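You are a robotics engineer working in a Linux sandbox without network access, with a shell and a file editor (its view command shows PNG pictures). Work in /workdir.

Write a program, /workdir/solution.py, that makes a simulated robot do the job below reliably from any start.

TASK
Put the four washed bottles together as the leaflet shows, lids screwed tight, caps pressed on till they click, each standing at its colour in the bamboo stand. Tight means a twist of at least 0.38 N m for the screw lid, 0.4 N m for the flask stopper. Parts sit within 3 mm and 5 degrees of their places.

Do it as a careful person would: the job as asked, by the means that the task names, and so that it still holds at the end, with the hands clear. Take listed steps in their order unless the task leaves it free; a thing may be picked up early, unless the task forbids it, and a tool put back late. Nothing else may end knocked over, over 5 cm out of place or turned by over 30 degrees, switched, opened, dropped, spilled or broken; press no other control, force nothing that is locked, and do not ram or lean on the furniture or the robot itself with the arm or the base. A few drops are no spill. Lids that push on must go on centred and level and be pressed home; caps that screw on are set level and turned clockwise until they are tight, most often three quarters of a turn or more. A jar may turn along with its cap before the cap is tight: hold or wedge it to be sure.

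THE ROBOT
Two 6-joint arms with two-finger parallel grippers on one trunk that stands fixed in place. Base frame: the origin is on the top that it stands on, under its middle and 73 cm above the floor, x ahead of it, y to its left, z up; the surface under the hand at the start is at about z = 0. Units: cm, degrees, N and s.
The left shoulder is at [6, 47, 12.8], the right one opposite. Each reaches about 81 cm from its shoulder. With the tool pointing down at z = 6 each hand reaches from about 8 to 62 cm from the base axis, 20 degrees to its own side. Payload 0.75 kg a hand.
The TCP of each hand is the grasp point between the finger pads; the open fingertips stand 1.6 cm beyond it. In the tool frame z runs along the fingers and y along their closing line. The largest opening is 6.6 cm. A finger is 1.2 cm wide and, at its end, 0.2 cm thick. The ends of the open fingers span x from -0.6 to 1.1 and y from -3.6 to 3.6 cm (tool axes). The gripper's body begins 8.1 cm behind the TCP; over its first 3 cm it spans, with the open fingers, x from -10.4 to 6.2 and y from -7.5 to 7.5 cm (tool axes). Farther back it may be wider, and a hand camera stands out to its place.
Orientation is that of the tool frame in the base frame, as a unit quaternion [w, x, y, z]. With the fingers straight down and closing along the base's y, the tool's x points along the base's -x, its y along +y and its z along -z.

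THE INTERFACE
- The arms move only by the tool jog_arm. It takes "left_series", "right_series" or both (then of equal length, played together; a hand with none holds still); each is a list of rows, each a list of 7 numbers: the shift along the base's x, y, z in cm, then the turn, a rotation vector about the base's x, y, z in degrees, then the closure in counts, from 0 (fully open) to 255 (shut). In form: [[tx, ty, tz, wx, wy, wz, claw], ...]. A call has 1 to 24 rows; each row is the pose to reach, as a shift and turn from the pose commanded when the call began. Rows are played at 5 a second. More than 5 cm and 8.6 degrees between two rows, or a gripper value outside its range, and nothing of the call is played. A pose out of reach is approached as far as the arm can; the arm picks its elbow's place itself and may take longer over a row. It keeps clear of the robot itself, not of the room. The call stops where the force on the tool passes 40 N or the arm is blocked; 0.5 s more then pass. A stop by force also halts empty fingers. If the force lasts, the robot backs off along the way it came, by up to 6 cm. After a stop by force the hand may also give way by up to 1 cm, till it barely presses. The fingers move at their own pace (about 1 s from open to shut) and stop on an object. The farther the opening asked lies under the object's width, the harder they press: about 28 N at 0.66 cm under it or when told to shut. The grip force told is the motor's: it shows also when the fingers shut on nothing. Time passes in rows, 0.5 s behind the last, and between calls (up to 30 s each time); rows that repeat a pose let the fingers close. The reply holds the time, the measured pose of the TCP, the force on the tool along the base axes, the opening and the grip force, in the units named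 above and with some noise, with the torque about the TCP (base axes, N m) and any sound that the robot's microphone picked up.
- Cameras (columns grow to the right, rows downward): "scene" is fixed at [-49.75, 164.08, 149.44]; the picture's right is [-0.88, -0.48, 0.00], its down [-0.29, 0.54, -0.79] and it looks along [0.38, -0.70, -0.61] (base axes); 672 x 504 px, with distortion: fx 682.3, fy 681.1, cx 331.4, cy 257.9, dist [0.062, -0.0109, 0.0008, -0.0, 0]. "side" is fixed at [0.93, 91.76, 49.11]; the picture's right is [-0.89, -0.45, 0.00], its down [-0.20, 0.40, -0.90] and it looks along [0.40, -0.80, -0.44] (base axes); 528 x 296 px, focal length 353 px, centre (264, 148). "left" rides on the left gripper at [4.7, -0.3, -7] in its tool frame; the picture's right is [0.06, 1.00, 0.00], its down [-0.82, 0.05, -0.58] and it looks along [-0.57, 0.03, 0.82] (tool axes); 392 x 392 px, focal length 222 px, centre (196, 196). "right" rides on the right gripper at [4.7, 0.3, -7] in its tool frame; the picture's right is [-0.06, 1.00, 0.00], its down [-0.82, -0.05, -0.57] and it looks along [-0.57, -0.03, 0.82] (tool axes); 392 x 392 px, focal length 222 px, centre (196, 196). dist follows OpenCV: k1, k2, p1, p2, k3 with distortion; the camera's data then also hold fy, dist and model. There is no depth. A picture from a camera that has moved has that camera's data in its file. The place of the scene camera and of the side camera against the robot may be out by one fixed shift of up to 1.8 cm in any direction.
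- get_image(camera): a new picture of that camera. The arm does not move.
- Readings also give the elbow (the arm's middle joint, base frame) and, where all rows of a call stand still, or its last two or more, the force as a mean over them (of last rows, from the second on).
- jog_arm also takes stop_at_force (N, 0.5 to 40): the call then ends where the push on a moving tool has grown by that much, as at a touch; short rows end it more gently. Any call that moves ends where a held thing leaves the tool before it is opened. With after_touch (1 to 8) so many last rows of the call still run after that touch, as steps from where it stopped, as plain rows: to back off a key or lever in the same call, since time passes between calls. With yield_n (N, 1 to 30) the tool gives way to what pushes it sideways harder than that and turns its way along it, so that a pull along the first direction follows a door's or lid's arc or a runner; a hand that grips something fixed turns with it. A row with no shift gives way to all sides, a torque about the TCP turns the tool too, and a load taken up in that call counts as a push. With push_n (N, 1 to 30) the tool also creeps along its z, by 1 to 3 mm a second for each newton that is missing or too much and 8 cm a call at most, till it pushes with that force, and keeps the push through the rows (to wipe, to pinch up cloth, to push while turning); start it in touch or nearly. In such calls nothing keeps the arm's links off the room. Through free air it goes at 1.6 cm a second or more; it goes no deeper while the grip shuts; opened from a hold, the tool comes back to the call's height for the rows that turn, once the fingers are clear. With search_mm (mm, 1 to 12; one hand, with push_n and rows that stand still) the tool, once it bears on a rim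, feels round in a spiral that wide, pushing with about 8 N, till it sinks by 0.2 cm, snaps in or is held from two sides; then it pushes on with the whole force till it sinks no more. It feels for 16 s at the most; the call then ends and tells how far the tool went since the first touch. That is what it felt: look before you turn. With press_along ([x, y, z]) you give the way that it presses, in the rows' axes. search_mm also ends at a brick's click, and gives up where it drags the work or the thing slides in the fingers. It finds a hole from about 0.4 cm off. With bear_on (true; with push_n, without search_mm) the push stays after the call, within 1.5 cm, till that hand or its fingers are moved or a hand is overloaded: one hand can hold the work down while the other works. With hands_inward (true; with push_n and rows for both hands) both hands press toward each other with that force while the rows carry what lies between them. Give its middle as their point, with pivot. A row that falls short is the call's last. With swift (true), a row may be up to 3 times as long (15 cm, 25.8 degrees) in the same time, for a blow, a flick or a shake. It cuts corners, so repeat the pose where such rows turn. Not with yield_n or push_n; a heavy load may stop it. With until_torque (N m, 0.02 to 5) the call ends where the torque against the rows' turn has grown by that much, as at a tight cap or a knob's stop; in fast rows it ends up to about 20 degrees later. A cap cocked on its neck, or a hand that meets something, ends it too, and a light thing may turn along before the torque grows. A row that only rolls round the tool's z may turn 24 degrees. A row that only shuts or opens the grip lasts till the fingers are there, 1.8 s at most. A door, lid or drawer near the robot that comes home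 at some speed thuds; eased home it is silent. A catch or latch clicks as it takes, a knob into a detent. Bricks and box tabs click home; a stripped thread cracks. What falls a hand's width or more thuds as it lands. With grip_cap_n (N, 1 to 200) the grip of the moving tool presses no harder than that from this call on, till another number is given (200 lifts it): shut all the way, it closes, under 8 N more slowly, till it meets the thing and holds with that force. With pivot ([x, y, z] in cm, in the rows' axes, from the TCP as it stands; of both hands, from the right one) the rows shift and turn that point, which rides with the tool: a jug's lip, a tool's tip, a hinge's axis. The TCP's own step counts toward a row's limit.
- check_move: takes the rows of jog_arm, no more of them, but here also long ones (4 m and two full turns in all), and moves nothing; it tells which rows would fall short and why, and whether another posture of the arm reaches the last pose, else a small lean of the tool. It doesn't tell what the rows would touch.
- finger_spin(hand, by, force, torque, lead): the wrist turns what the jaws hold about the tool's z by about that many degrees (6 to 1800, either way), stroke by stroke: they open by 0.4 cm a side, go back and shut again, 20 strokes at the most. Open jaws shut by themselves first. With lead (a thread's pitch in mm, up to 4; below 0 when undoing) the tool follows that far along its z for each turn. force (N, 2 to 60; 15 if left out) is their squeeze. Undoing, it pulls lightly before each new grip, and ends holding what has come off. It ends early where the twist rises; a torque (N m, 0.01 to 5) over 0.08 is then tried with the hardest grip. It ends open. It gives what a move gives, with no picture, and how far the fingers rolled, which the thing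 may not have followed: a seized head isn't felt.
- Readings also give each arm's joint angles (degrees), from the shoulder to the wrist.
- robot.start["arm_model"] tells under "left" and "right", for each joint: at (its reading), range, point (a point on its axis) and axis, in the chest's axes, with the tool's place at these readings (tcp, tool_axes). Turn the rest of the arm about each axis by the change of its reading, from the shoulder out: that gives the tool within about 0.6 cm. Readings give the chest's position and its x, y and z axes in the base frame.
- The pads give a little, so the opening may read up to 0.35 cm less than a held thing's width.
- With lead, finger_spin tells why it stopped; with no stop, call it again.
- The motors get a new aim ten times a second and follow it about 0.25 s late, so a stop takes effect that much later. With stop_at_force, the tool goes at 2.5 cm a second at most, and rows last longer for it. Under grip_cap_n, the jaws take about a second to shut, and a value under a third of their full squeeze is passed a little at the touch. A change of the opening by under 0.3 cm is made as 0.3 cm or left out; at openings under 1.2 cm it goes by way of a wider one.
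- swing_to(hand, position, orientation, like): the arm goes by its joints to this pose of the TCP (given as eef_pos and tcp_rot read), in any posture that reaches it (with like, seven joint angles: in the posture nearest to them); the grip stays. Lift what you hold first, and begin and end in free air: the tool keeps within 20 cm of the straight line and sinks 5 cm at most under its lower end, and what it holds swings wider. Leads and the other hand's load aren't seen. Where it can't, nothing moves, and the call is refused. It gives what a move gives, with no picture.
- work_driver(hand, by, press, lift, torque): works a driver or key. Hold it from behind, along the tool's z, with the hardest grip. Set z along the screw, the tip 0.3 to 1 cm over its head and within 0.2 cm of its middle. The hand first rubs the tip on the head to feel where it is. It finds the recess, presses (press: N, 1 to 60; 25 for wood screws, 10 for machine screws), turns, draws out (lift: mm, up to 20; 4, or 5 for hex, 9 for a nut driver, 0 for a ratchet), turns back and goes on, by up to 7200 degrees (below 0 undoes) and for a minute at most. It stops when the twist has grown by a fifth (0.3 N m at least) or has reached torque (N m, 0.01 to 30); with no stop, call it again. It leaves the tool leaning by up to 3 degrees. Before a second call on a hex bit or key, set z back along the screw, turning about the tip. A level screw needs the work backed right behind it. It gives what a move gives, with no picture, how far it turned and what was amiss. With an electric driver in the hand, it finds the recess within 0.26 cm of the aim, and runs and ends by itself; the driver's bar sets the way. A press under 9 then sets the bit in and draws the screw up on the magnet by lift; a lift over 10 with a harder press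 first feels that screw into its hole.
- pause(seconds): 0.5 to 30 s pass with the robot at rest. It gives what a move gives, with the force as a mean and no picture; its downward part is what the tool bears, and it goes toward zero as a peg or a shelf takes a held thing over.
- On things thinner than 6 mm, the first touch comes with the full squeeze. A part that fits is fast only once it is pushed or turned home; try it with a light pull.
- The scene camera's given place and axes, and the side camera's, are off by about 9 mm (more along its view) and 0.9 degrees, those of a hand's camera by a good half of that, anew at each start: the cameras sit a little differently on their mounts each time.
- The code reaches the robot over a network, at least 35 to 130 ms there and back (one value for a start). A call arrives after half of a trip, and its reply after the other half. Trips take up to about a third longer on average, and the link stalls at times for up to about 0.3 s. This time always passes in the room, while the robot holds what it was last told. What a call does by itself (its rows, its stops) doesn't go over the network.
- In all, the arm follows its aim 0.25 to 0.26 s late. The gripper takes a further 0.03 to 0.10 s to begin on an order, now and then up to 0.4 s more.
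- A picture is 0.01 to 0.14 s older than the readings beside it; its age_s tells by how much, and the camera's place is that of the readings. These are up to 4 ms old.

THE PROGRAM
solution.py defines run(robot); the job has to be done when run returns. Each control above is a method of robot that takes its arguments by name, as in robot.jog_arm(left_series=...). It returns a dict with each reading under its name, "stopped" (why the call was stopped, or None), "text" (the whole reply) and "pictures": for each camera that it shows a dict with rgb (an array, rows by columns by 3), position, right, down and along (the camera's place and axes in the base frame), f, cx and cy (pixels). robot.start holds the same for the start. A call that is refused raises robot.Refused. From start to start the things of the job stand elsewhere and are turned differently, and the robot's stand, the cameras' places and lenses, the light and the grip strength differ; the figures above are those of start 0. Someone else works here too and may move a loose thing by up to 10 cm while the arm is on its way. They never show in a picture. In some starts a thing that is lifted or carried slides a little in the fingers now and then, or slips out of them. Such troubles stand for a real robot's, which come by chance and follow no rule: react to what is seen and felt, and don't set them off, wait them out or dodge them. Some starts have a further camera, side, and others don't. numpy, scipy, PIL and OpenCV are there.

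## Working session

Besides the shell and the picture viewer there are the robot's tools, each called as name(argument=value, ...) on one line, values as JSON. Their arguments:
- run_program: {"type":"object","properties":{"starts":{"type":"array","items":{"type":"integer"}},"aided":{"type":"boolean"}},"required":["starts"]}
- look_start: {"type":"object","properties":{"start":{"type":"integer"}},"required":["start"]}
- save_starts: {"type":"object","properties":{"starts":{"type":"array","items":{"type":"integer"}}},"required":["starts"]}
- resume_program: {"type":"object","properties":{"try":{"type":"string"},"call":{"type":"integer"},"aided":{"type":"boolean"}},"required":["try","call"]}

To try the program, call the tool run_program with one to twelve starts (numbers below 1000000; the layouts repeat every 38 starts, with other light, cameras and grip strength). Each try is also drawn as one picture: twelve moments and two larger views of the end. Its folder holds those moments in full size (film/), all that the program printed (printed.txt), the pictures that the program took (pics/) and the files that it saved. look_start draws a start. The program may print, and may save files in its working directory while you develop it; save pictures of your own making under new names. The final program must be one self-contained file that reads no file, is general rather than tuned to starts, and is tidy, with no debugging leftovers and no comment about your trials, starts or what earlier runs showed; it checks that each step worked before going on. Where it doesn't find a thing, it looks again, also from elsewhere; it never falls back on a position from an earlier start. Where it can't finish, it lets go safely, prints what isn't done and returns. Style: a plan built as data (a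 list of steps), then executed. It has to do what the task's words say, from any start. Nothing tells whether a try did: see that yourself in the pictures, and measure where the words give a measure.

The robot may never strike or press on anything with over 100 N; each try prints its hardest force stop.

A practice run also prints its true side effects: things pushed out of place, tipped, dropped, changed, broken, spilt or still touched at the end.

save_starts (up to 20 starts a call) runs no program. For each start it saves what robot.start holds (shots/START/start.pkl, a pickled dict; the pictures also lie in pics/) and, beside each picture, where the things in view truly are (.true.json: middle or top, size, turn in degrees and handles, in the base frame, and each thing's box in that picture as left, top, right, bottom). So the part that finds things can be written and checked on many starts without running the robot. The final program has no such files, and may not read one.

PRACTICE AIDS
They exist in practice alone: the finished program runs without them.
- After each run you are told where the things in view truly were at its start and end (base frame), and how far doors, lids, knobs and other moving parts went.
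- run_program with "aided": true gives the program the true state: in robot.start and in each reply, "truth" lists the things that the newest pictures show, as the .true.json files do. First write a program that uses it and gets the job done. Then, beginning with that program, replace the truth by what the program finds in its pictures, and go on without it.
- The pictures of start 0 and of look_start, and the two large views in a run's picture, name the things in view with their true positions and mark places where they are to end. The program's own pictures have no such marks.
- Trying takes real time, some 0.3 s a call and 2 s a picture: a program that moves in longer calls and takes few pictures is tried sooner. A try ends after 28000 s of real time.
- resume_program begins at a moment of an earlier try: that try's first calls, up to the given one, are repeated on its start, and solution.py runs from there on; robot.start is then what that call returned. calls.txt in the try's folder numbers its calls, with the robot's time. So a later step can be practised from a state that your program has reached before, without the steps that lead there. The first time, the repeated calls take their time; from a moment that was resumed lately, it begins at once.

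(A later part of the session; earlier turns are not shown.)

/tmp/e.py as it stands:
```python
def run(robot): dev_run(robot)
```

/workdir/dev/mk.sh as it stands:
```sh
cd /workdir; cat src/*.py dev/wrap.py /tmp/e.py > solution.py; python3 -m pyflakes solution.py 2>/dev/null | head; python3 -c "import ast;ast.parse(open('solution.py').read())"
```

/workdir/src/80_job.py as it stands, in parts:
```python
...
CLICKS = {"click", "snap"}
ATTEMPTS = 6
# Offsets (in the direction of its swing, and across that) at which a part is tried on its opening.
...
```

View /tmp/m.png

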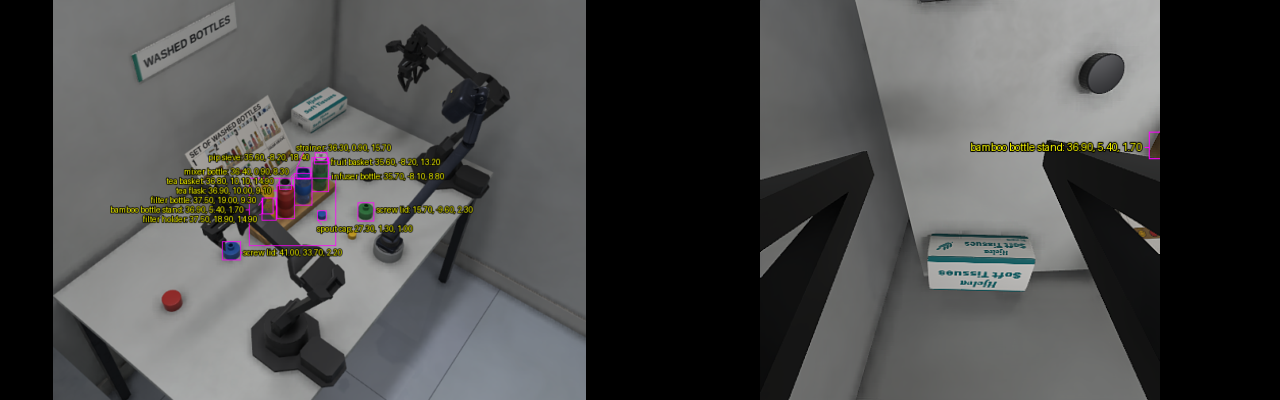

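```bash
cd /workdir; python3 - <<'E'
import sys,glob,os
run='runs/038_start79'
calls=[(int(l.split()[0]),l.split()[1]) for l in open(run+'/calls.txt') if 'get_image' in l]; P=sorted(glob.glob(run+'/pics/*.png'),key=lambda p:int(os.path.basename(p).split('_')[0]))
print(len(calls),len(P))
print(' '.join(f'{n}@{t}:{os.path.basename(p)[:5]}' for (n,t),p in zip(calls,P[len(P)-len(calls):]) if 440<float(t)<720))
E
```

```text
301 305
359@442.2:399_l 364@446.6:404_l 441@526.4:485_l 446@532.3:490_l 448@536.7:492_l 450@540.2:494_l 452@542.8:496_l 455@545.5:499_l 458@548.7:502_l 460@552.7:505_l 466@558.2:511_l 481@573.1:526_l 483@574.7:528_l 485@576.8:530_l 487@579.9:532_l 489@582.1:535_l 491@584.5:537_l 493@588.2:539_l 496@596.6:542_r 498@599.6:544_r 502@606.7:548_l 504@608.6:550_l 506@610.7:552_l 508@612.8:555_l 510@615.0:557_l 512@617.3:559_l 514@619.8:561_l 518@625.0:565_r 520@627.0:567_r 522@628.9:569_r 524@630.9:571_r 526@633.4:573_r 528@635.7:575_r 530@638.2:577_r 534@643.9:581_l 536@646.4:584_l 538@648.5:586_l 540@650.6:588_l 542@652.7:590_l 544@654.6:592_l 546@657.3:594_l 548@659.4:596_l 550@662.6:598_l 554@666.8:602_r 556@669.3:604_r 558@671.4:606_r 560@673.5:608_r 562@675.5:610_r 564@677.6:612_r 566@680.3:614_r 568@682.4:617_r 570@685.9:619_r 573@691.4:622_l 576@696.6:625_l 578@698.4:627_l 580@699.5:629_l 582@701.6:631_l 584@704.7:633_l 586@706.8:635_l 588@709.2:637_l 590@712.8:639_l
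```

```bash
cd /workdir; python3 - <<'E'
import cv2,glob,numpy as np
T=[]
for t in '399 404 485 494 499 502 505 511 526 528 532 542'.split():
    p=glob.glob(f'runs/038_start79/pics/{t}_*.png')[0]; im=cv2.imread(p)[::-1,::-1].copy(); cv2.putText(im,t,(4,20),0,.7,(0,255,255),2); T.append(im)
cv2.imwrite('/tmp/m.png',np.vstack([np.hstack(T[i:i+4]) for i in range(0,12,4)]))
E
sed -n '464,482p' runs/038_start79/calls.txt | tr '\n' ';'
```

```text
464 557.3 s jog_arm;465 558.1 s jog_arm;466 558.2 s get_image;467 559.1 s jog_arm;468 559.9 s jog_arm;469 561.3 s jog_arm;470 562.4 s jog_arm;471 563.2 s jog_arm;472 564.6 s jog_arm;473 565.8 s jog_arm;474 566.5 s jog_arm;475 567.3 s jog_arm;476 568.2 s jog_arm;477 569.5 s jog_arm;478 570.5 s jog_arm;479 571.5 s jog_arm;480 573.1 s jog_arm;481 573.1 s get_image;482 574.6 s jog_arm;
```

View /tmp/m.png

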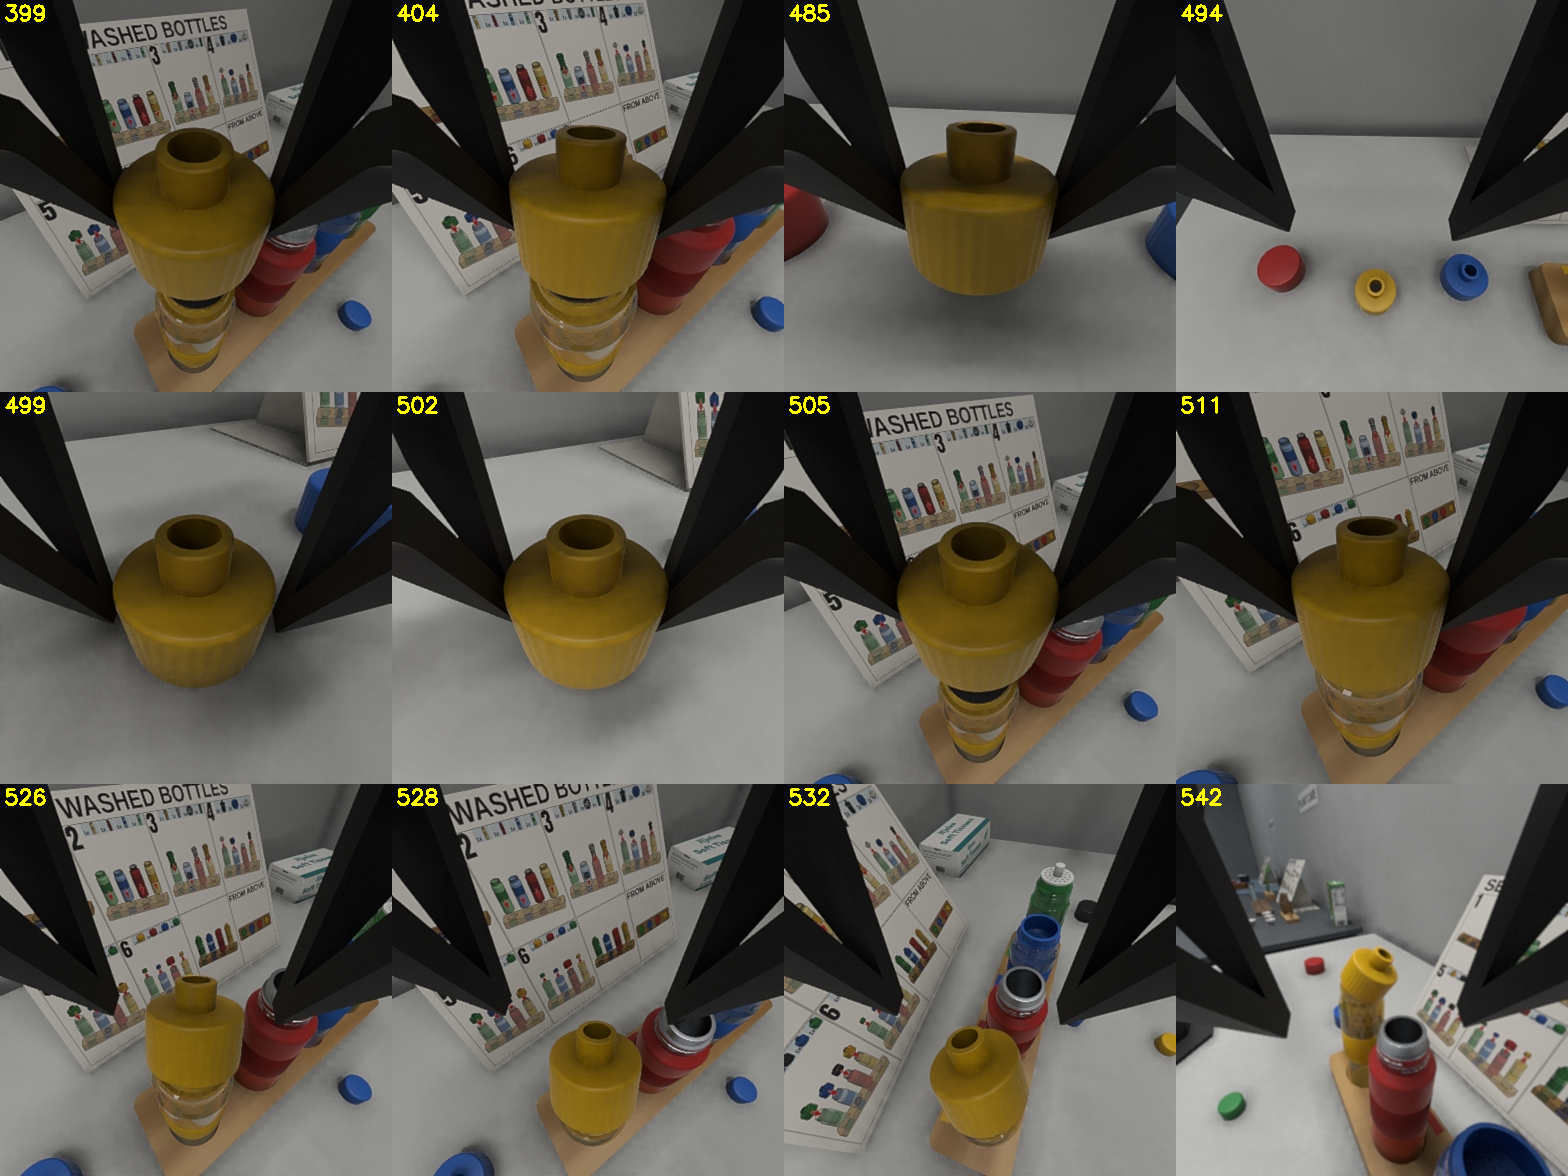

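```bash
cd /workdir; printf '\n\ndef run(robot): dev_run(robot, last=13)\n' > /tmp/e.py; sed -i 's/^ATTEMPTS = 6/ATTEMPTS = 6/' src/80_job.py; sh dev/mk.sh; echo 'ATTEMPTS = 2' >> solution.py
```

```text
(no output)
```

run_program(starts=[79], aided=true)

```text
start 79: the program ran to its end; ended at 750 s after 619 calls; force stops 0; side effects: none; picture: runs/039_start79/film.png
truly, at the start (base frame, cm): bamboo bottle stand middle [36.9, 5.4, 1.7], turned 86.0 degrees; infuser bottle middle [52.0, 33.8, 8.0], turned 2.0 degrees; fruit basket middle [24.9, 8.4, 4.9], turned -18.0 degrees; pip sieve middle [7.6, 24.6, 1.3], turned -79.0 degrees; mixer bottle middle [50.1, -35.8, 7.5], turned 65.0 degrees; wire mixing ball middle [17.7, 13.9, 1.8], turned -157.0 degrees; strainer middle [34.4, -31.3, 1.3], turned -88.0 degrees; tea flask middle [22.4, 60.2, 8.3], turned -37.0 degrees; tea basket middle [28.5, 39.9, 3.6], turned 18.0 degrees; filter bottle middle [44.8, -19.7, 8.5], turned -96.0 degrees; filter holder middle [61.8, 41.2, 4.1], turned 105.0 degrees; carbon filter middle [36.9, -21.7, 2.6], turned -49.0 degrees; screw lid middle [15.7, -9.6, 2.3], turned -108.0 degrees; spout cap middle [19.7, 24.7, 1.0], turned -73.0 degrees; screw lid middle [41.0, 33.7, 2.2], turned -150.0 degrees; spout cap middle [27.3, 1.3, 1.0], turned 116.0 degrees
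truly, at the end (base frame, cm): bamboo bottle stand middle [36.9, 5.4, 1.7], turned 86.0 degrees; infuser bottle middle [35.7, -8.1, 8.8], turned -42.0 degrees; fruit basket middle [35.8, -8.0, 13.2], turned -38.0 degrees; pip sieve middle [35.7, -8.0, 18.4], turned -56.0 degrees; mixer bottle middle [36.4, 1.0, 8.3], turned 109.0 degrees; wire mixing ball middle [36.1, 1.4, 3.1], turned -78.0 degrees; strainer middle [36.3, 1.0, 15.7], turned -59.0 degrees; tea flask middle [36.7, 9.9, 9.1], turned -129.0 degrees; tea basket middle [36.7, 9.9, 14.9], turned -16.0 degrees; filter bottle middle [37.5, 18.8, 9.3], turned -28.0 degrees; filter holder middle [37.6, 18.8, 14.9], turned 62.0 degrees; carbon filter middle [37.6, 18.7, 18.0], turned 16.0 degrees; screw lid middle [15.7, -9.6, 2.3], turned -108.0 degrees; spout cap middle [19.7, 24.7, 1.0], turned -73.0 degrees; screw lid middle [41.0, 33.7, 2.2], turned -150.0 degrees; spout cap middle [27.3, 1.3, 1.0], turned 116.0 degrees
The yellow lid is not seen to sit right.
Trouble: the yellow lid is not seen on its bottle.
Trouble: the yellow lid was not found.
616 {step.part}")
<run_path>.Trouble: gave up on the yellow lid
```

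```bash
cd /workdir; awk '/== state 11/,/search/' runs/039_start79/notes.txt | cut -c1-140 | head -50
```

```text
== state 11 call 341 cpu 23
 341  417.2 STEP carbon filter
 343  419.8 measure filter holder [0.06 -0.01 -0.03] 0.55 21.25 0.85 | true [0.33 0.02 0.02] tilt 0 yaw 67.0
 343  419.8 inspect carbon filter [0.06 -0.07 -0.07] 2.08 0.63 0.72 | true [0.35 0.14 0.10] tilt 0 yaw 12.0
== state 12 call 343 cpu 23
 343  419.8 STEP yellow lid
 343  419.8 plan yellow lid 0.16 left 8.00 None
 346  424.4 measure yellow lid [0.05 0.00 0.03] 0.61 114.93 0.79 
 352  429.4 measure yellow lid [0.03 -0.01 0.04] 0.47 91.95 0.56 
 353  431.3 gripped yellow lid 5.26 5.40 [-0.09 0.00 -0.12]
 355  432.7 held yellow lid [-0.09 0.00 0.03] [0.09 0.58 -0.01] 0.70 
 357  436.5 held yellow lid [0.01 -0.01 0.00] [0.11 0.21 -0.02] 0.67 
 357  436.5 measure filter bottle [0.65 -0.57 0.02] 0.51 31.63 0.75 | true [-0.32 0.59 -0.02] tilt 0 yaw -27.0
 360  439.4 held yellow lid [0.15 0.00 -0.02] [-0.76 4.22 0.12] 0.40 
 360  439.4 measure filter bottle [0.05 -0.07 0.12] 0.31 23.76 0.38 | true [-0.27 0.56 -0.14] tilt 1 yaw -27.0
 366  445.0 lower yellow lid [0.23 -0.32 0.77] [2.50 -2.10 16.30]
 370  449.1 lower yellow lid [0.42 -0.30 0.78] [3.00 -3.50 17.30]
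 375  454.0 lower yellow lid [0.34 -0.29 0.73] [2.20 -3.00 13.80]
 378  457.4 lower yellow lid [0.29 -0.25 0.76] [3.30 -2.80 18.00]
 383  462.2 lower yellow lid [0.10 -0.03 0.67] [4.00 -3.20 16.00]
 387  466.3 lower yellow lid [0.28 -0.29 0.73] [3.20 -3.90 15.80]
 391  470.4 lower yellow lid [0.23 -0.24 0.71] [3.00 -2.60 16.10]
 395  474.5 lower yellow lid [0.29 -0.11 0.71] [0.80 -1.30 13.00]
 399  479.0 lower yellow lid [0.26 -0.16 0.65] [3.20 -1.90 17.00]
 402  482.6 lower yellow lid [0.11 -0.21 0.68] [3.90 -2.90 18.50]
 408  488.2 lower yellow lid [0.34 -0.27 0.60] [2.30 -1.20 16.20]
 412  492.3 lower yellow lid [0.16 -0.11 1.22] [3.70 -4.20 10.20]
 416  496.5 lower yellow lid [0.14 -0.36 0.60] [2.70 -2.30 15.90]
 421  501.5 lower yellow lid [0.30 -0.15 0.96] [2.90 -2.90 16.40]
 426  506.6 lower yellow lid [0.31 -0.24 0.54] [3.60 -3.60 11.40]
 427  507.6 set on [-0.32 0.28 -0.40]
 430  510.1 measure filter bottle [-0.02 0.02 0.00] 0.44 28.70 0.50 | true [-0.34 0.64 -0.14] tilt 0 yaw -28.0
 430  510.1 inspect yellow lid [0.13 -0.16 0.14] 2.47 0.13 0.27 
 432  512.1 measure filter bottle [0.00 0.00 0.00] 0.00 0.00 0.00 | true [-0.34 0.64 -0.14] tilt 0 yaw -28.0
 432  512.1 inspect yellow lid [0.27 -0.33 0.05] 0.36 0.20 0.23 
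 434  514.2 measure filter bottle [0.00 0.00 0.00] 0.00 0.00 0.00 | true [-0.34 0.64 -0.14] tilt 0 yaw -28.0
 434  514.2 inspect yellow lid [0.11 -0.20 -0.01] 0.57 0.17 0.19 
 436  517.4 measure filter bottle [0.00 0.00 0.00] 0.00 0.00 0.00 | true [-0.34 0.64 -0.14] tilt 0 yaw -28.0
 436  517.4 inspect yellow lid [0.22 -0.27 0.18] 0.40 0.16 0.19 
 438  519.7 search yellow lid [47.90 8.04 0.00] [0.00 0.00 1.00] 0.12
```

```bash
cd /workdir; cat > dev/pres.py <<'E'
import sys,glob,re,numpy as np,collections
def rows(*tags):
  for run in sorted(sum([glob.glob(f'/workdir/runs/{a}_start*') for a in tags],[])):
    L=[l.split('|')[0].replace('[',' ').replace(']',' ').split() for l in open(run+'/notes.txt')]
    L=[l for l in L if len(l)>2 and l[0].isdigit()]
    for i,l in enumerate(L):
        if l[2]=='lower' and L[i-1][2]=='measure' and L[i-2][2]=='held':
            k=0
            while L[i+k][2]=='lower': k+=1
            a,b=L[i-3],L[i-1]
            if a[2]!='measure': continue
            yield dict(run=run,part=' '.join(l[3:-6]),mark=' '.join(a[3:-6]),n=int(a[0]),n2=int(b[0]),d=np.array(a[-6:-3],float),q=np.array(a[-3:],float),d2=np.array(b[-6:-3],float),q2=np.array(b[-3:],float),lowers=k)
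if __name__=='__main__':
    R=list(rows(*sys.argv[1:])); G=collections.defaultdict(list)
    for r in R: G[r['part'],r['mark']].append(r)
    for k,v in G.items():
        d=[np.hypot(*r['d'][:2]) for r in v]
        print(k,len(v),'jump %.2f %.2f'%(np.median(d),max(d)),'count %d %d'%(min(r['q'][1] for r in v),np.median([r['q'][1] for r in v])),'lowers',sorted(r['lowers'] for r in v)[-4:])
    for r in R:
        if np.hypot(*r['d'][:2])>.45 or r['lowers']>4: print(r['run'][14:],r['n'],r['part'],'/',r['mark'],r['d'],r['q'],r['d2'],r['lowers'])
E
python3 dev/pres.py 035 037 039
```

```text
('infuser bottle', 'stand') 25 jump 0.03 0.13 count 35 159 lowers [2, 2, 2, 2]
('mixer bottle', 'stand') 22 jump 0.04 0.15 count 55 75 lowers [2, 2, 3, 3]
('tea flask', 'stand') 22 jump 0.07 0.25 count 31 91 lowers [2, 2, 2, 2]
('filter bottle', 'stand') 25 jump 0.08 0.21 count 74 91 lowers [2, 2, 2, 2]
('filter holder', 'filter bottle') 25 jump 0.14 0.30 count 39 56 lowers [2, 2, 2, 2]
('tea basket', 'tea flask') 25 jump 0.14 0.42 count 48 62 lowers [2, 2, 2, 2]
('wire ball', 'mixer bottle') 25 jump 0.12 0.27 count 42 80 lowers [1, 1, 1, 1]
('fruit basket', 'infuser bottle') 25 jump 0.18 0.32 count 42 54 lowers [2, 2, 2, 2]
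('carbon filter', 'filter holder') 25 jump 0.13 0.34 count 58 71 lowers [2, 2, 2, 2]
('strainer', 'mixer bottle') 25 jump 0.16 0.32 count 60 77 lowers [1, 1, 1, 1]
('pip sieve', 'fruit basket') 25 jump 0.14 0.38 count 44 60 lowers [1, 1, 1, 1]
('yellow lid', 'carbon filter') 7 jump 0.14 0.30 count 35 45 lowers [1, 1, 1, 4]
('stopper', 'tea flask') 24 jump 0.06 0.36 count 34 51 lowers [1, 1, 1, 1]
('blue lid', 'mixer bottle') 22 jump 0.07 0.27 count 26 44 lowers [1, 1, 1, 1]
('green lid', 'infuser bottle') 17 jump 0.20 0.87 count 31 48 lowers [1, 1, 1, 2]
('yellow cap', 'yellow lid') 23 jump 0.19 0.50 count 57 67 lowers [3, 4, 5, 7]
('red cup', 'stopper') 23 jump 0.16 0.32 count 31 49 lowers [2, 2, 2, 2]
('blue cap', 'blue lid') 24 jump 0.11 0.38 count 46 64 lowers [3, 4, 11, 15]
('green cap', 'green lid') 23 jump 0.13 0.32 count 49 60 lowers [3, 3, 3, 5]
('tea flask', 'mixer bottle') 3 jump 0.08 0.17 count 22 25 lowers [2, 2, 2]
('yellow lid', 'filter bottle') 18 jump 0.12 0.86 count 24 37 lowers [1, 1, 1, 15]
('mixer bottle', 'infuser bottle') 3 jump 0.14 0.29 count 43 78 lowers [2, 2, 2]
('green lid', 'pip sieve') 7 jump 0.34 0.44 count 35 58 lowers [1, 1, 3, 15]
('blue lid', 'strainer') 1 jump 0.09 0.09 count 56 56 lowers [1]
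035_start55 924 yellow cap / yellow lid [-0.49 -0.1  -0.06] [ 0.53 82.12  0.73] [-0.04  0.04  0.02] 7
035_start58 778 yellow cap / yellow lid [-0.24 -0.15  0.03] [ 0.49 77.27  0.59] [ 0.01  0.03 -0.1 ] 5
035_start60 673 green lid / infuser bottle [-0.74 -0.45  0.05] [ 0.46 54.21  0.63] [0.01 0.01 0.12] 1
035_start60 902 green cap / green lid [ 0.2   0.09 -0.11] [ 0.39 71.07  0.61] [ 0.01 -0.02 -0.03] 5
037_start73 649 green lid / pip sieve [-0.13  0.14  0.11] [ 0.37 64.29  0.7 ] [ 0.1  -0.05  0.05] 15
037_start73 903 blue cap / blue lid [-0.16 -0.14  0.02] [ 0.53 61.36  0.64] [-0.05 -0.01 -0.01] 11
037_start76 886 blue cap / blue lid [ 0.04 -0.13 -0.06] [ 0.49 73.17  0.64] [-0.04  0.03  0.01] 15
039_start79 357 yellow lid / filter bottle [ 0.65 -0.57  0.02] [ 0.51 31.63  0.75] [ 0.05 -0.07  0.12] 15
```

```bash
cd /workdir; ls; ls src dev; wc -l src/*.py; cat dev/mk.sh; cat dev/final.py
```

```text
dev
pics
runs
shots
solution.py
src
start0
view
dev:
base.py
cal1.pkl
cal2.pkl
cal2.py
cu.py
data.py
e_drop.py
ends.py
final.py
final_v1.py
fing.py
fitk.py
harness.py
insp.py
lib.py
lidyaw.py
mk.sh
montage.py
moved.py
nt.sh
off.py
plot.py
pres.py
rayerr.py
rec.py
rect.py
relerr.py
shapes.py
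shfit.py
show.py
stiff.py
tcal.py
tfind.py
tleaf.py
tour.py
tw.py
v2.py
verdict.py
vis0.py
w2.pkl
wrap.py

src:
00_head.py
10_kin.py
20_things.py
30_see.py
35_find.py
40_arm.py
50_plan.py
60_eyes.py
70_hands.py
80_job.py
    25 src/00_head.py
   170 src/10_kin.py
   236 src/20_things.py
   401 src/30_see.py
   142 src/35_find.py
   134 src/40_arm.py
   225 src/50_plan.py
   254 src/60_eyes.py
   244 src/70_hands.py
   461 src/80_job.py
  2292 total
cd /workdir; cat src/*.py dev/wrap.py /tmp/e.py > solution.py; python3 -m pyflakes solution.py 2>/dev/null | head; python3 -c "import ast;ast.parse(open('solution.py').read())"
import glob,re,ast
s='\n\n'.join(open(f).read().strip('\n')+'\n' for f in sorted(glob.glob('/workdir/src/*.py')))
s=s.replace('''    def note(self, *words):
        """For what is worth knowing about a step."""

''','')
s=re.sub(r'^ *self\.note\(.*\)\n','',s,flags=re.M)
assert 'note' not in s
ast.parse(s); open('/workdir/solution.py','w').write(s); print(len(s.split('\n')),'lines')
```

```bash
cd /workdir; cat src/80_job.py
```

```text
# --------------------------------------------------------------------------- putting the bottles together

@dataclass(frozen=True)
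class Step:
    action: str
    part: str
    base: str
    depth: float  # how far the part's foot ends under the top of its base


PLAN = [
    Step("insert", "infuser bottle", "stand", 2.6),
    Step("insert", "mixer bottle", "stand", 2.6),
    Step("insert", "tea flask", "stand", 2.6),
    Step("insert", "filter bottle", "stand", 2.6),
    Step("insert", "filter holder", "filter bottle", 7.0),
    Step("insert", "tea basket", "tea flask", 6.0),
    Step("sink", "wire ball", "mixer bottle", 14.6),
    Step("insert", "fruit basket", "infuser bottle", 8.5),
    Step("insert", "carbon filter", "filter holder", 3.6),
    Step("insert", "strainer", "mixer bottle", 1.4),
    Step("insert", "pip sieve", "fruit basket", 0.9),
    Step("recheck", "carbon filter", "filter holder", 3.6),
    Step("screw", "yellow lid", "filter bottle", 1.25),
    Step("recheck", "tea basket", "tea flask", 6.0),
    Step("screw", "stopper", "tea flask", 1.25),
    Step("recheck", "strainer", "mixer bottle", 1.4),
    Step("screw", "blue lid", "mixer bottle", 1.25),
    Step("recheck", "pip sieve", "fruit basket", 0.9),
    Step("screw", "green lid", "infuser bottle", 1.25),
    Step("click", "yellow cap", "yellow lid", 1.5),
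    Step("click", "red cup", "stopper", 2.95),
    Step("click", "blue cap", "blue lid", 1.5),
    Step("click", "green cap", "green lid", 1.5),
]
THREAD_START = 0.8  # how far a lid sinks over its neck before it is turned
TIGHT = 0.66  # N m as read at the wrist, which leaves well over 0.4 after the joints' friction
PRESSES = (8, 14, 19, 24, 29, 34)
LID_LIFT = 4.3  # from the grip on a lid to where the open fingers can swing over it
EDGE_RISE = 0.05 * UP  # of a bottle, for each degree that it tips over the edge of its foot
FINGERTIP = np.array([0.22, 0.0, 1.6])
CLICKS = {"click", "snap"}
ATTEMPTS = 6
# Offsets (in the direction of its swing, and across that) at which a part is tried on its opening.
FEELS = np.array([(0, 0), (1, 0), (-1, 0), (.5, .9), (-.5, -.9), (.5, -.9), (-.5, .9), (2, 0), (-2, 0),
                  (1.5, .9), (-1.5, -.9), (1.5, -.9), (-1.5, .9), (3, 0), (-3, 0)])


class Job(Carrier):
    """Carries out the steps of the plan."""

    def base_of(self, step):
        return self.parts.get(step.base, self.stand)

    def mouth(self, step):
        """The middle of the opening or spout that a step's part goes to."""
        if step.base == "stand":
            return self.stand.to_world(self.stand.shape.hole(self.parts[step.part].colour)) + step.depth * UP
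        return self.parts[step.base].top()

    def stack(self, step):
        """What the part of a step comes to touch or pass closely."""
        if step.base == "stand":
            return []
        return [part for part in self.parts.values() if part.base and part.bottle() is self.parts[step.base].bottle()]

    def headroom(self, step):
        return max([part.top()[2] - self.mouth(step)[2] for part in self.stack(step)] + [0])

    def vantage(self, arm, axes, above, marks):
        """Joints near those that hold the part at above, from which the camera sees much of one of the marks.

        Returns them and that mark, which is None if none shows well.
        """
        best, hold = (-np.inf, None, None), arm.held
        others = [thing for thing in self.room.things if thing.at is not None]
        for back, aside in [(back, aside) for back in (0, 3, 6, 9, 13) for aside in (0, -3, 3, -6, 6)]:
            q = arm.model.joints(above + np.cross(axes[:, 1], UP) * -back + axes[:, 1] * aside - axes @ hold.at, axes)
            if in_range(q) and (back == aside == 0 or self.room.clearance(arm, q, hold=hold)[0] > 1.2):
                view = View(arm.model, q, arm.width)
                hold.carry(*arm.model.tool(q)[:2])
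                for k, mark in enumerate(marks):
                    points = visible_outline(view, mark, others)[0]
                    nearness = np.exp(-(np.linalg.norm(points - above, axis=1) / 12) ** 2).sum()
                    worth = min(nearness, 70) * (0.4 if k else 1)
                    worth += 20 * (len(points) > 25) - 2.5 * math.hypot(back, aside)
                    best = max(best, (worth, q, mark if len(points) > 25 else None), key=lambda item: item[0])
        if best[1] is None:
            raise Trouble(f"the {hold.thing.name} cannot be brought to its place")
        return best[1:]

    def present(self, step, lowest, gap):
        """Fetches the part and holds it upright, its foot gap over the middle of the mouth."""
        part, base = self.parts[step.part], self.base_of(step)
        sunk = self.stand.at[2]
        for member in self.rack():
            member.at = member.at - sunk * UP
        high = self.headroom(step) + 2.2
        arm, axes = self.fetch(part, self.mouth(step) - lowest * UP, lowest + high, self.stack(step))
        marks = self.rack() if base is self.stand else [base, *self.stack(step)]
        q, mark = self.vantage(arm, arm.held.upright(axes), self.mouth(step) + high * UP, marks)
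        self.go(arm, q)
        shot = self.look(arm)
        self.measure_held(arm, shot)
        if mark and not self.measure(shot, mark, 1.2):
            raise Trouble(f"the {mark.name} is not seen at its place")
        for height, pace in ((high - 1, 2.0), (gap, 1.0)):
            arm.reach(arm.held.at, self.mouth(step) + height * UP, arm.held.upright(axes), pace)
            arm.settle(arm.held.at, self.mouth(step) + height * UP, arm.held.upright(axes), 0.15, 0.3, 3)
            self.check(arm)
        shot = self.look(arm)
        self.measure_held(arm, shot)
        self.measure(shot, base, 0.3)
        arm.settle(arm.held.at, self.mouth(step) + gap * UP, arm.held.upright(axes), 0.07, 0.25, 5)
        self.check(arm)
        return arm, arm.held.upright(axes)

    def lower(self, arm, step, axes, depth, offset=0.0):
        """Lowers the held part's foot to this depth under the mouth; returns by how much it stays above that."""
        goal = self.mouth(step) - depth * UP + offset
        arm.reach(arm.held.at, goal, axes, 0.8)
        self.check(arm)
        arm.held.carry(*arm.pose())
        self.note("lower", step.part, arm.held.thing.at - goal, arm.force)
        return arm.held.thing.at[2] - goal[2]

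    def seat(self, step):
        """Takes a step's part as part of the rack from now on."""
        part = self.parts[step.part]
        part.base, part.at, part.axes = self.base_of(step), self.mouth(step) - step.depth * UP, np.eye(3)

    def is_seated(self, shot, step):
        """Whether this picture shows a step's part upright at its place."""
        part = self.parts[step.part]
        self.measure(shot, self.base_of(step), 0.8)
        others = [thing for thing in self.room.things if thing.at is not None and thing is not part]
        probe = replace(part)
        match = lock(shot, probe, others, 0.8)
        share = fit([shot], probe, others, np.diag([.3, .3, .4, 3, 3, 0])[:5], probe.top(), (3, 2, 1.5))[1]
        self.note("inspect", part.name, probe.top() - part.top(), lean(probe.axes), match, share, shot, probe)
        return match > 0.2 and share > 0.35 and np.abs(probe.top() - part.top()).max() < 0.7 and lean(probe.axes) < 6

    def looks_seated(self, step):
        return any(self.is_seated(shot, step) for shot in self.looks_at(self.parts[step.part].top()))

    def leave(self, arm, step):
        """Lets the part go, and checks in a picture that it has got to its place."""
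        self.let_go(arm)
        self.seat(step)
        if not self.is_seated(self.look(arm), step):
            self.confirm(step)

    def confirm(self, step):
        """Looks at a step's part from several sides, and searches the table for it if it is not seen at its place."""
        if not self.looks_seated(step):
            self.doubt(step, "is not seen to sit right", everywhere=True)

    def doubt(self, step, reason, everywhere):
        """Searches the table for a part that was not confirmed at its place; if it is not there, it is left."""
        part = self.parts[step.part]
        self.find_again(part, everywhere)
        if part.at is not None:
            raise Trouble(f"the {part.name} fell off")
        self.seat(step)
        print(f"The {part.name} {reason}.")

    def feel_in(self, arm, step, axes, depth):
        """Feels with the held part's foot for the opening, most of all in the direction that it can swing in."""
        frame = np.array([unit(np.cross(axes[:, 1], UP)), axes[:, 1]]) * (0.17 if step.action == "click" else 0.3)
        for k, offset in enumerate(FEELS @ frame):
            if k:
                arm.reach(arm.held.at, self.mouth(step) + offset + 0.5 * UP, axes, 1.0)
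                arm.settle(arm.held.at, self.mouth(step) + offset + 0.5 * UP, axes, 0.07, 0.25, 4)
            if self.lower(arm, step, axes, depth, offset) < 0.55:
                return offset
        raise Trouble(f"the {step.part} does not go in")

    def insert(self, step):
        """Lowers a part into its opening as far as the fingers can follow, and lets it go."""
        if self.parts[step.part].base is None:
            depth = min(step.depth - 0.1, self.parts[step.part].shape.grip - 0.15)
            arm, axes = self.present(step, depth, 0.55)
            offset = self.feel_in(arm, step, axes, 1.0) if depth > 1.3 else np.zeros(3)
            if self.lower(arm, step, axes, depth, offset) > 0.6:
                raise Trouble(f"the {step.part} does not go down to its seat")
            self.leave(arm, step)

    def recheck(self, step):
        """Looks whether a part that was put in earlier is still there, and puts it in again if it has come off."""
        if self.parts[step.part].base:
            self.confirm(step)
        self.insert(step)

    def sink(self, step):
        """Lets a part go at the mouth of its bottle, and listens for it to land."""
        arm, axes = self.present(step, 0, 0.4)
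        self.lower(arm, step, axes, 0)
        arm.heard.clear()
        self.let_go(arm)
        self.seat(step)
        if "thud" not in arm.heard:
            self.doubt(step, "was not heard to land", everywhere=False)

    def stacked_with(self, part):
        return [other for other in self.parts.values() if other.base and other.bottle() is part.bottle()]

    def best_stroke(self, part, longest, wedge=np.zeros(3)):
        """The arm and its tool axes, ten degrees apart, for the best clockwise turn of a lid, up to longest degrees.

        The turn must also be possible with the bottle leaning by the rotation vector wedge.
        """
        best, foot, turns = (0, None, None), part.bottle().at, np.arange(150, -151, -10)
        for arm, tilt in product(self.arms, range(0, 41, 4)):
            axes = tool_axes(heading(arm.side, part.at) + turns, tilt)
            tcp = part.at + grip_point(part.shape, tilt) - axes @ TIP
            q = np.array([arm.model.joints(foot + (tcp - foot) @ spin(wedge).T, spin(wedge) @ axes),
                          arm.model.joints(tcp, axes), arm.model.joints(tcp + LID_LIFT * UP, axes)])
            good = (in_range(q) & (q[..., 2] > 36) & (np.abs(q[..., 3:]) < [70, 110, 150]).all(-1)).all(0)
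            good[1:] &= np.abs(np.diff(q, axis=1)).max((0, 2)) < 25
            safety = np.zeros(len(turns))
            if good.any():
                gaps = self.room.clearance(arm, q[:, good].reshape(-1, 6), OPEN, ignore=self.stacked_with(part))
                safety[good] = np.interp(gaps.reshape(3, -1).min(0), [-1, 0.1, 0.5, 1.2], [0.001, 0.1, 0.55, 1])
            for first, last in combinations(range(len(turns)), 2):
                degrees = turns[first] - turns[last]
                aside = abs(turns[first] + turns[last])
                worth = (degrees - aside / 100) * (1 - tilt / 70) * safety[first:last + 1].min()
                if degrees <= longest and worth > best[0]:
                    best = worth, arm, axes[first:last + 1]
        if best[1] is None:
            raise Trouble(f"the {part.name} cannot be turned")
        return best[1:]

    def grip_lid(self, arm, part, axes):
        """Brings the fingers down round a lid that sits on its bottle, and shuts them."""
        up = part.axes[:, 2]
        inside = part.axes @ grip_point(part.shape, lean(part.axes.T @ axes))
        (tcp, tool), above = arm.pose(), part.at + inside + LID_LIFT * up
        if arm.claw:
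            self.free_hand(arm)
        if np.linalg.norm(tcp + tool @ TIP - above) < 1.0 and abs(lean(tool) - lean(axes)) < 3:
            ends = [(bearing(frame) - heading(arm.side, part.at) + 180) % 360 - 180 for frame in (tool, axes)]
            arm.follow([self.joints_for(arm, TIP, above, about(2, yaw) @ axes)
                        for yaw in np.linspace(ends[0] - ends[1], 0, 12)[1:]])
        else:
            self.go(arm, self.joints_for(arm, TIP, above, axes))
        if not self.measure(self.look(arm), part, 0.6, 0.75):
            raise Trouble(f"the {part.name} is not seen on its bottle")
        for height, within, level in ((3.2, 0.15, 0.5), (0, 0.13, 0.3)):
            arm.reach(TIP, part.at + inside + height * up, axes, 1.0)
            arm.settle(TIP, part.at + inside + height * up, axes, within, level, 3)
        self.check(arm)
        arm.set_width(0)
        if abs(arm.width - part.shape.width + 0.1) > 0.5:
            raise Trouble(f"the fingers missed the {part.name}")

    def release_lid(self, arm, middle, axes):
        arm.set_width(OPEN)
        axes = about(2, bearing(arm.pose()[1]) - bearing(axes)) @ axes
        arm.reach(TIP, middle + LID_LIFT * UP, axes, 1.5)
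        arm.settle(TIP, middle + LID_LIFT * UP, axes, 0.5, 0.5, 3)

    def run_down(self, part):
        """Gives a lid one clockwise stroke, pressing on it so that the bottle stays. Returns the degrees turned."""
        arm, stroke = self.best_stroke(part, 160)
        self.grip_lid(arm, part, stroke[0])
        (tcp, tool), path, degrees = arm.pose(), [arm.q] * 2, 10 * (len(stroke) - 1)
        for angle in np.linspace(0, degrees, int(degrees / 7.6) + 2)[1:]:
            path.append(arm.model.refine(path[-1], TIP, tcp + tool @ TIP, about(2, -angle) @ tool, 1.0))
        arm.play(path, push_n=11, press_along=DOWN)
        self.check(arm)
        self.note("run down", part.name, arm.side, lean(tool), degrees, arm.torque[2], arm.pose()[0] + arm.pose()[1] @ TIP - tcp - tool @ TIP)
        self.note("T", arm, part)
        self.press(arm, 2, 3)
        self.release_lid(arm, tcp + tool @ TIP, stroke[0])
        return degrees

    @staticmethod
    def rock(arm, foot, middle, axes, turns, force):
        """Presses on a gripped lid and takes it through these turns, from upright, about the bottle's foot."""
        path = [arm.q]
        for turn in spin(turns):
            path.append(arm.model.refine(path[-1], TIP, foot + turn @ (middle - foot), turn @ axes, 1.0))
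        arm.play(path[1:], push_n=force, press_along=DOWN)

    def tighten(self, part, most):
        """Leans the bottle by up to most degrees, so that it jams in its hole, and turns its lid. True if tight."""
        hinge = np.cross(UP, -np.sign(self.stand.axes[0, 1]) * self.stand.axes[:, 1])
        arm, stroke = self.best_stroke(part, 70, hinge * most)
        self.grip_lid(arm, part, stroke[0])
        foot, middle, tool, gripped = part.bottle().at, arm.point(TIP), arm.pose()[1], arm.width
        leaning, twist = 9.0, 0.0
        self.rock(arm, foot, middle, tool, np.outer([0, 0, 0.2, 0.4, 0.6, 0.8, 1], leaning * hinge), 12)
        for _ in range(2 * len(stroke) - 2):
            self.check(arm)
            if twist > TIGHT or arm.width < gripped - 0.15:
                break
            more = min(0.6, most - leaning) if twist < 0.5 else 0.0
            leaning += more
            axis = spin(hinge * leaning) @ UP
            arm.jog([np.r_[0, 0, 0, more * hinge - 5 * axis]], pivot=list(foot - arm.pose()[0]))
            twist = (arm.torque + np.cross(arm.pose()[1] @ -TIP, arm.force) / 100) @ axis
            self.note("  twist", leaning, twist, arm.torque, arm.force)
        self.note("T", arm, part)
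        arm.forget_lag(arm.q)
        axes = about(2, bearing(spin(-hinge * leaning) @ arm.pose()[1]) - bearing(tool)) @ tool
        self.rock(arm, foot, middle, axes, np.outer([8, 6, 4, 2, 0, 0], hinge), 3)
        self.release_lid(arm, middle, stroke[0])
        return twist > TIGHT

    def wedge_of(self, part):
        """The rotation vector by which the bottle under a lid is seen to lean; zero if that is not seen."""
        foot, guesses = part.bottle().at, [(0.25, np.zeros(3))]
        others = [thing for thing in self.room.standing() if thing not in self.stacked_with(part)]
        for shot in islice(self.looks_at(part.top()), 1):
            for turn in [np.zeros(3), *about(2, np.arange(0, 360, 36)) @ [10, 0, 0]]:
                probe = replace(part)
                probe.shift(np.r_[EDGE_RISE * np.linalg.norm(turn), turn], foot)
                guesses.append((lock(shot, probe, others, 1.2), np.degrees(np.cross(UP, unit(probe.at - foot)))))
        self.note("wedge", *[guess[0] for guess in guesses], max(guesses, key=lambda guess: guess[0])[1])
        return max(guesses, key=lambda guess: guess[0])[1]

    def straighten(self, part):
        """Sets the bottle under a lid upright, if it sticks leaning in its hole."""
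        wedge, foot, stack = self.wedge_of(part), part.bottle().at, self.stacked_with(part)
        if np.linalg.norm(wedge) < 5:
            return
        arm, stroke = self.best_stroke(part, 10, wedge)
        middle = part.at + grip_point(part.shape, lean(stroke[0]))
        try:
            for member in stack:
                member.shift(np.r_[EDGE_RISE * np.linalg.norm(wedge), wedge], foot)
            self.grip_lid(arm, part, spin(wedge) @ stroke[0])
            self.rock(arm, foot, middle, stroke[0], np.outer([0.8, 0.6, 0.4, 0.2, 0, 0], wedge), 3)
            self.release_lid(arm, middle, stroke[0])
        finally:
            for step in PLAN:
                if self.parts[step.part] in stack:
                    self.seat(step)
        self.find_rack()

    def screw(self, step):
        """Sets a lid level on the thread of its bottle, runs it down and tightens it."""
        part, turned = self.parts[step.part], 0
        if part.base is None:
            arm, axes = self.present(step, THREAD_START, 0.5)
            self.feel_in(arm, step, axes, THREAD_START + 0.1)
            self.press(arm, 5)
            self.note("set on", arm.held.thing.at - self.mouth(step))
            self.leave(arm, replace(step, depth=THREAD_START))
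        while turned < 470:
            turned += self.run_down(part)
        for most in np.linspace(12.5, 15, 8):
            if self.tighten(part, most):
                break
            self.run_down(part)
        else:
            print(f"The {part.name} was not felt to get tight.")
        self.seat(step)

    def press_home(self, arm, step, point, axes, forces):
        """Presses harder and harder, a point of the tool frame kept over the mouth. True once a click is heard."""
        for force in forces:
            centred = np.r_[self.mouth(step)[:2], arm.point(point)[2]]
            self.press(arm, force, 4, arm.model.refine(arm.q, point, centred, axes))
            self.note("press", step.part, force, arm.point(point) - self.mouth(step), arm.force)
            if arm.heard & CLICKS or arm.point(point)[2] < self.mouth(step)[2] - step.depth - 0.3:
                break
        self.press(arm, 2, 4)
        return bool(arm.heard & CLICKS)

    def press_with_tips(self, step):
        """Presses on the middle of a cap with shut fingers. True if it is heard to click."""
        part = self.parts[step.part]
        foot = part.top() - part.shape.grip * UP
        options = [(cost, arm, axes) for arm in self.arms
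                   for cost, axes in zip(*self.grips(arm, part, foot, 3, self.stack(step)))]
        _, arm, axes = min(options, key=lambda option: option[0])
        self.go(arm, self.joints_for(arm, FINGERTIP, part.top() + 2.5 * UP, axes))
        if not self.measure(self.look(arm), part, 0.8):
            raise Trouble(f"the {part.name} is not seen at its place")
        arm.set_width(0)
        arm.reach(FINGERTIP, part.top() + 0.6 * UP, axes, 1.0)
        arm.settle(FINGERTIP, part.top() + 0.6 * UP, axes, 0.15, 0.3, 3)
        arm.heard.clear()
        clicked = self.press_home(arm, step, FINGERTIP, axes, PRESSES)
        self.withdraw(arm)
        arm.set_width(OPEN)
        return clicked

    def click(self, step):
        """Presses a cap on till it is heard to click."""
        if self.parts[step.part].base is None:
            arm, axes = self.present(step, step.depth, 0.5)
            arm.heard.clear()
            self.feel_in(arm, step, axes, 1.0)
            self.lower(arm, step, axes, step.depth - 0.4)
            clicked = self.press_home(arm, step, arm.held.at, axes, PRESSES[:4])
            self.leave(arm, step)
            if clicked:
                return
        if not self.press_with_tips(step):
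            print(f"The {step.part} was not heard to click.")

    def recover(self, step):
        """After a trouble: empties the hands, and finds out where the stand and the step's part are now."""
        part = self.parts[step.part]
        for arm in self.arms:
            self.free_hand(arm)
        near = part.at
        if part.base is None:
            part.at = None
        self.find_rack()
        topmost = max(self.stack(step), key=lambda member: member.top()[2], default=self.stand)
        if topmost.name in SCREWED:
            self.straighten(topmost)
        if near is not None and np.linalg.norm((near - self.mouth(step))[:2]) < 2.5:
            self.seat(step)
            if self.looks_seated(step):
                return
        part.at = near
        self.find_again(part)

    def carry_out(self, step):
        """Does one step, and begins it anew after a trouble."""
        actions = {"insert": self.insert, "sink": self.sink, "recheck": self.recheck, "screw": self.screw,
                   "click": self.click}
        for attempt in range(ATTEMPTS):
            try:
                if attempt:
                    self.recover(step)
                return actions[step.action](step)
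            except FAULTS as trouble:
                print(f"Trouble: {trouble}.")
                self.note("TROUBLE", trouble)
        raise Trouble(f"gave up on the {step.part}")

    def finish(self):
        """Leaves both hands empty and well clear of everything."""
        for arm in self.arms:
            try:
                self.free_hand(arm)
                self.travel(arm, self.polar(arm, *PARKED))
            except FAULTS as trouble:
                print(f"Trouble: {trouble}.")


def run(robot):
    job, steps = Job(robot), list(PLAN)
    try:
        job.survey()
        while steps:
            job.carry_out(steps[0])
            steps.pop(0)
    except FAULTS as trouble:
        print(f"Stopping: {trouble}.")
    job.finish()
    for step in steps:
        print(f"Not done: {step.action} {step.part} ({step.base}).")
    if not steps:
        print("All steps are done.")
```

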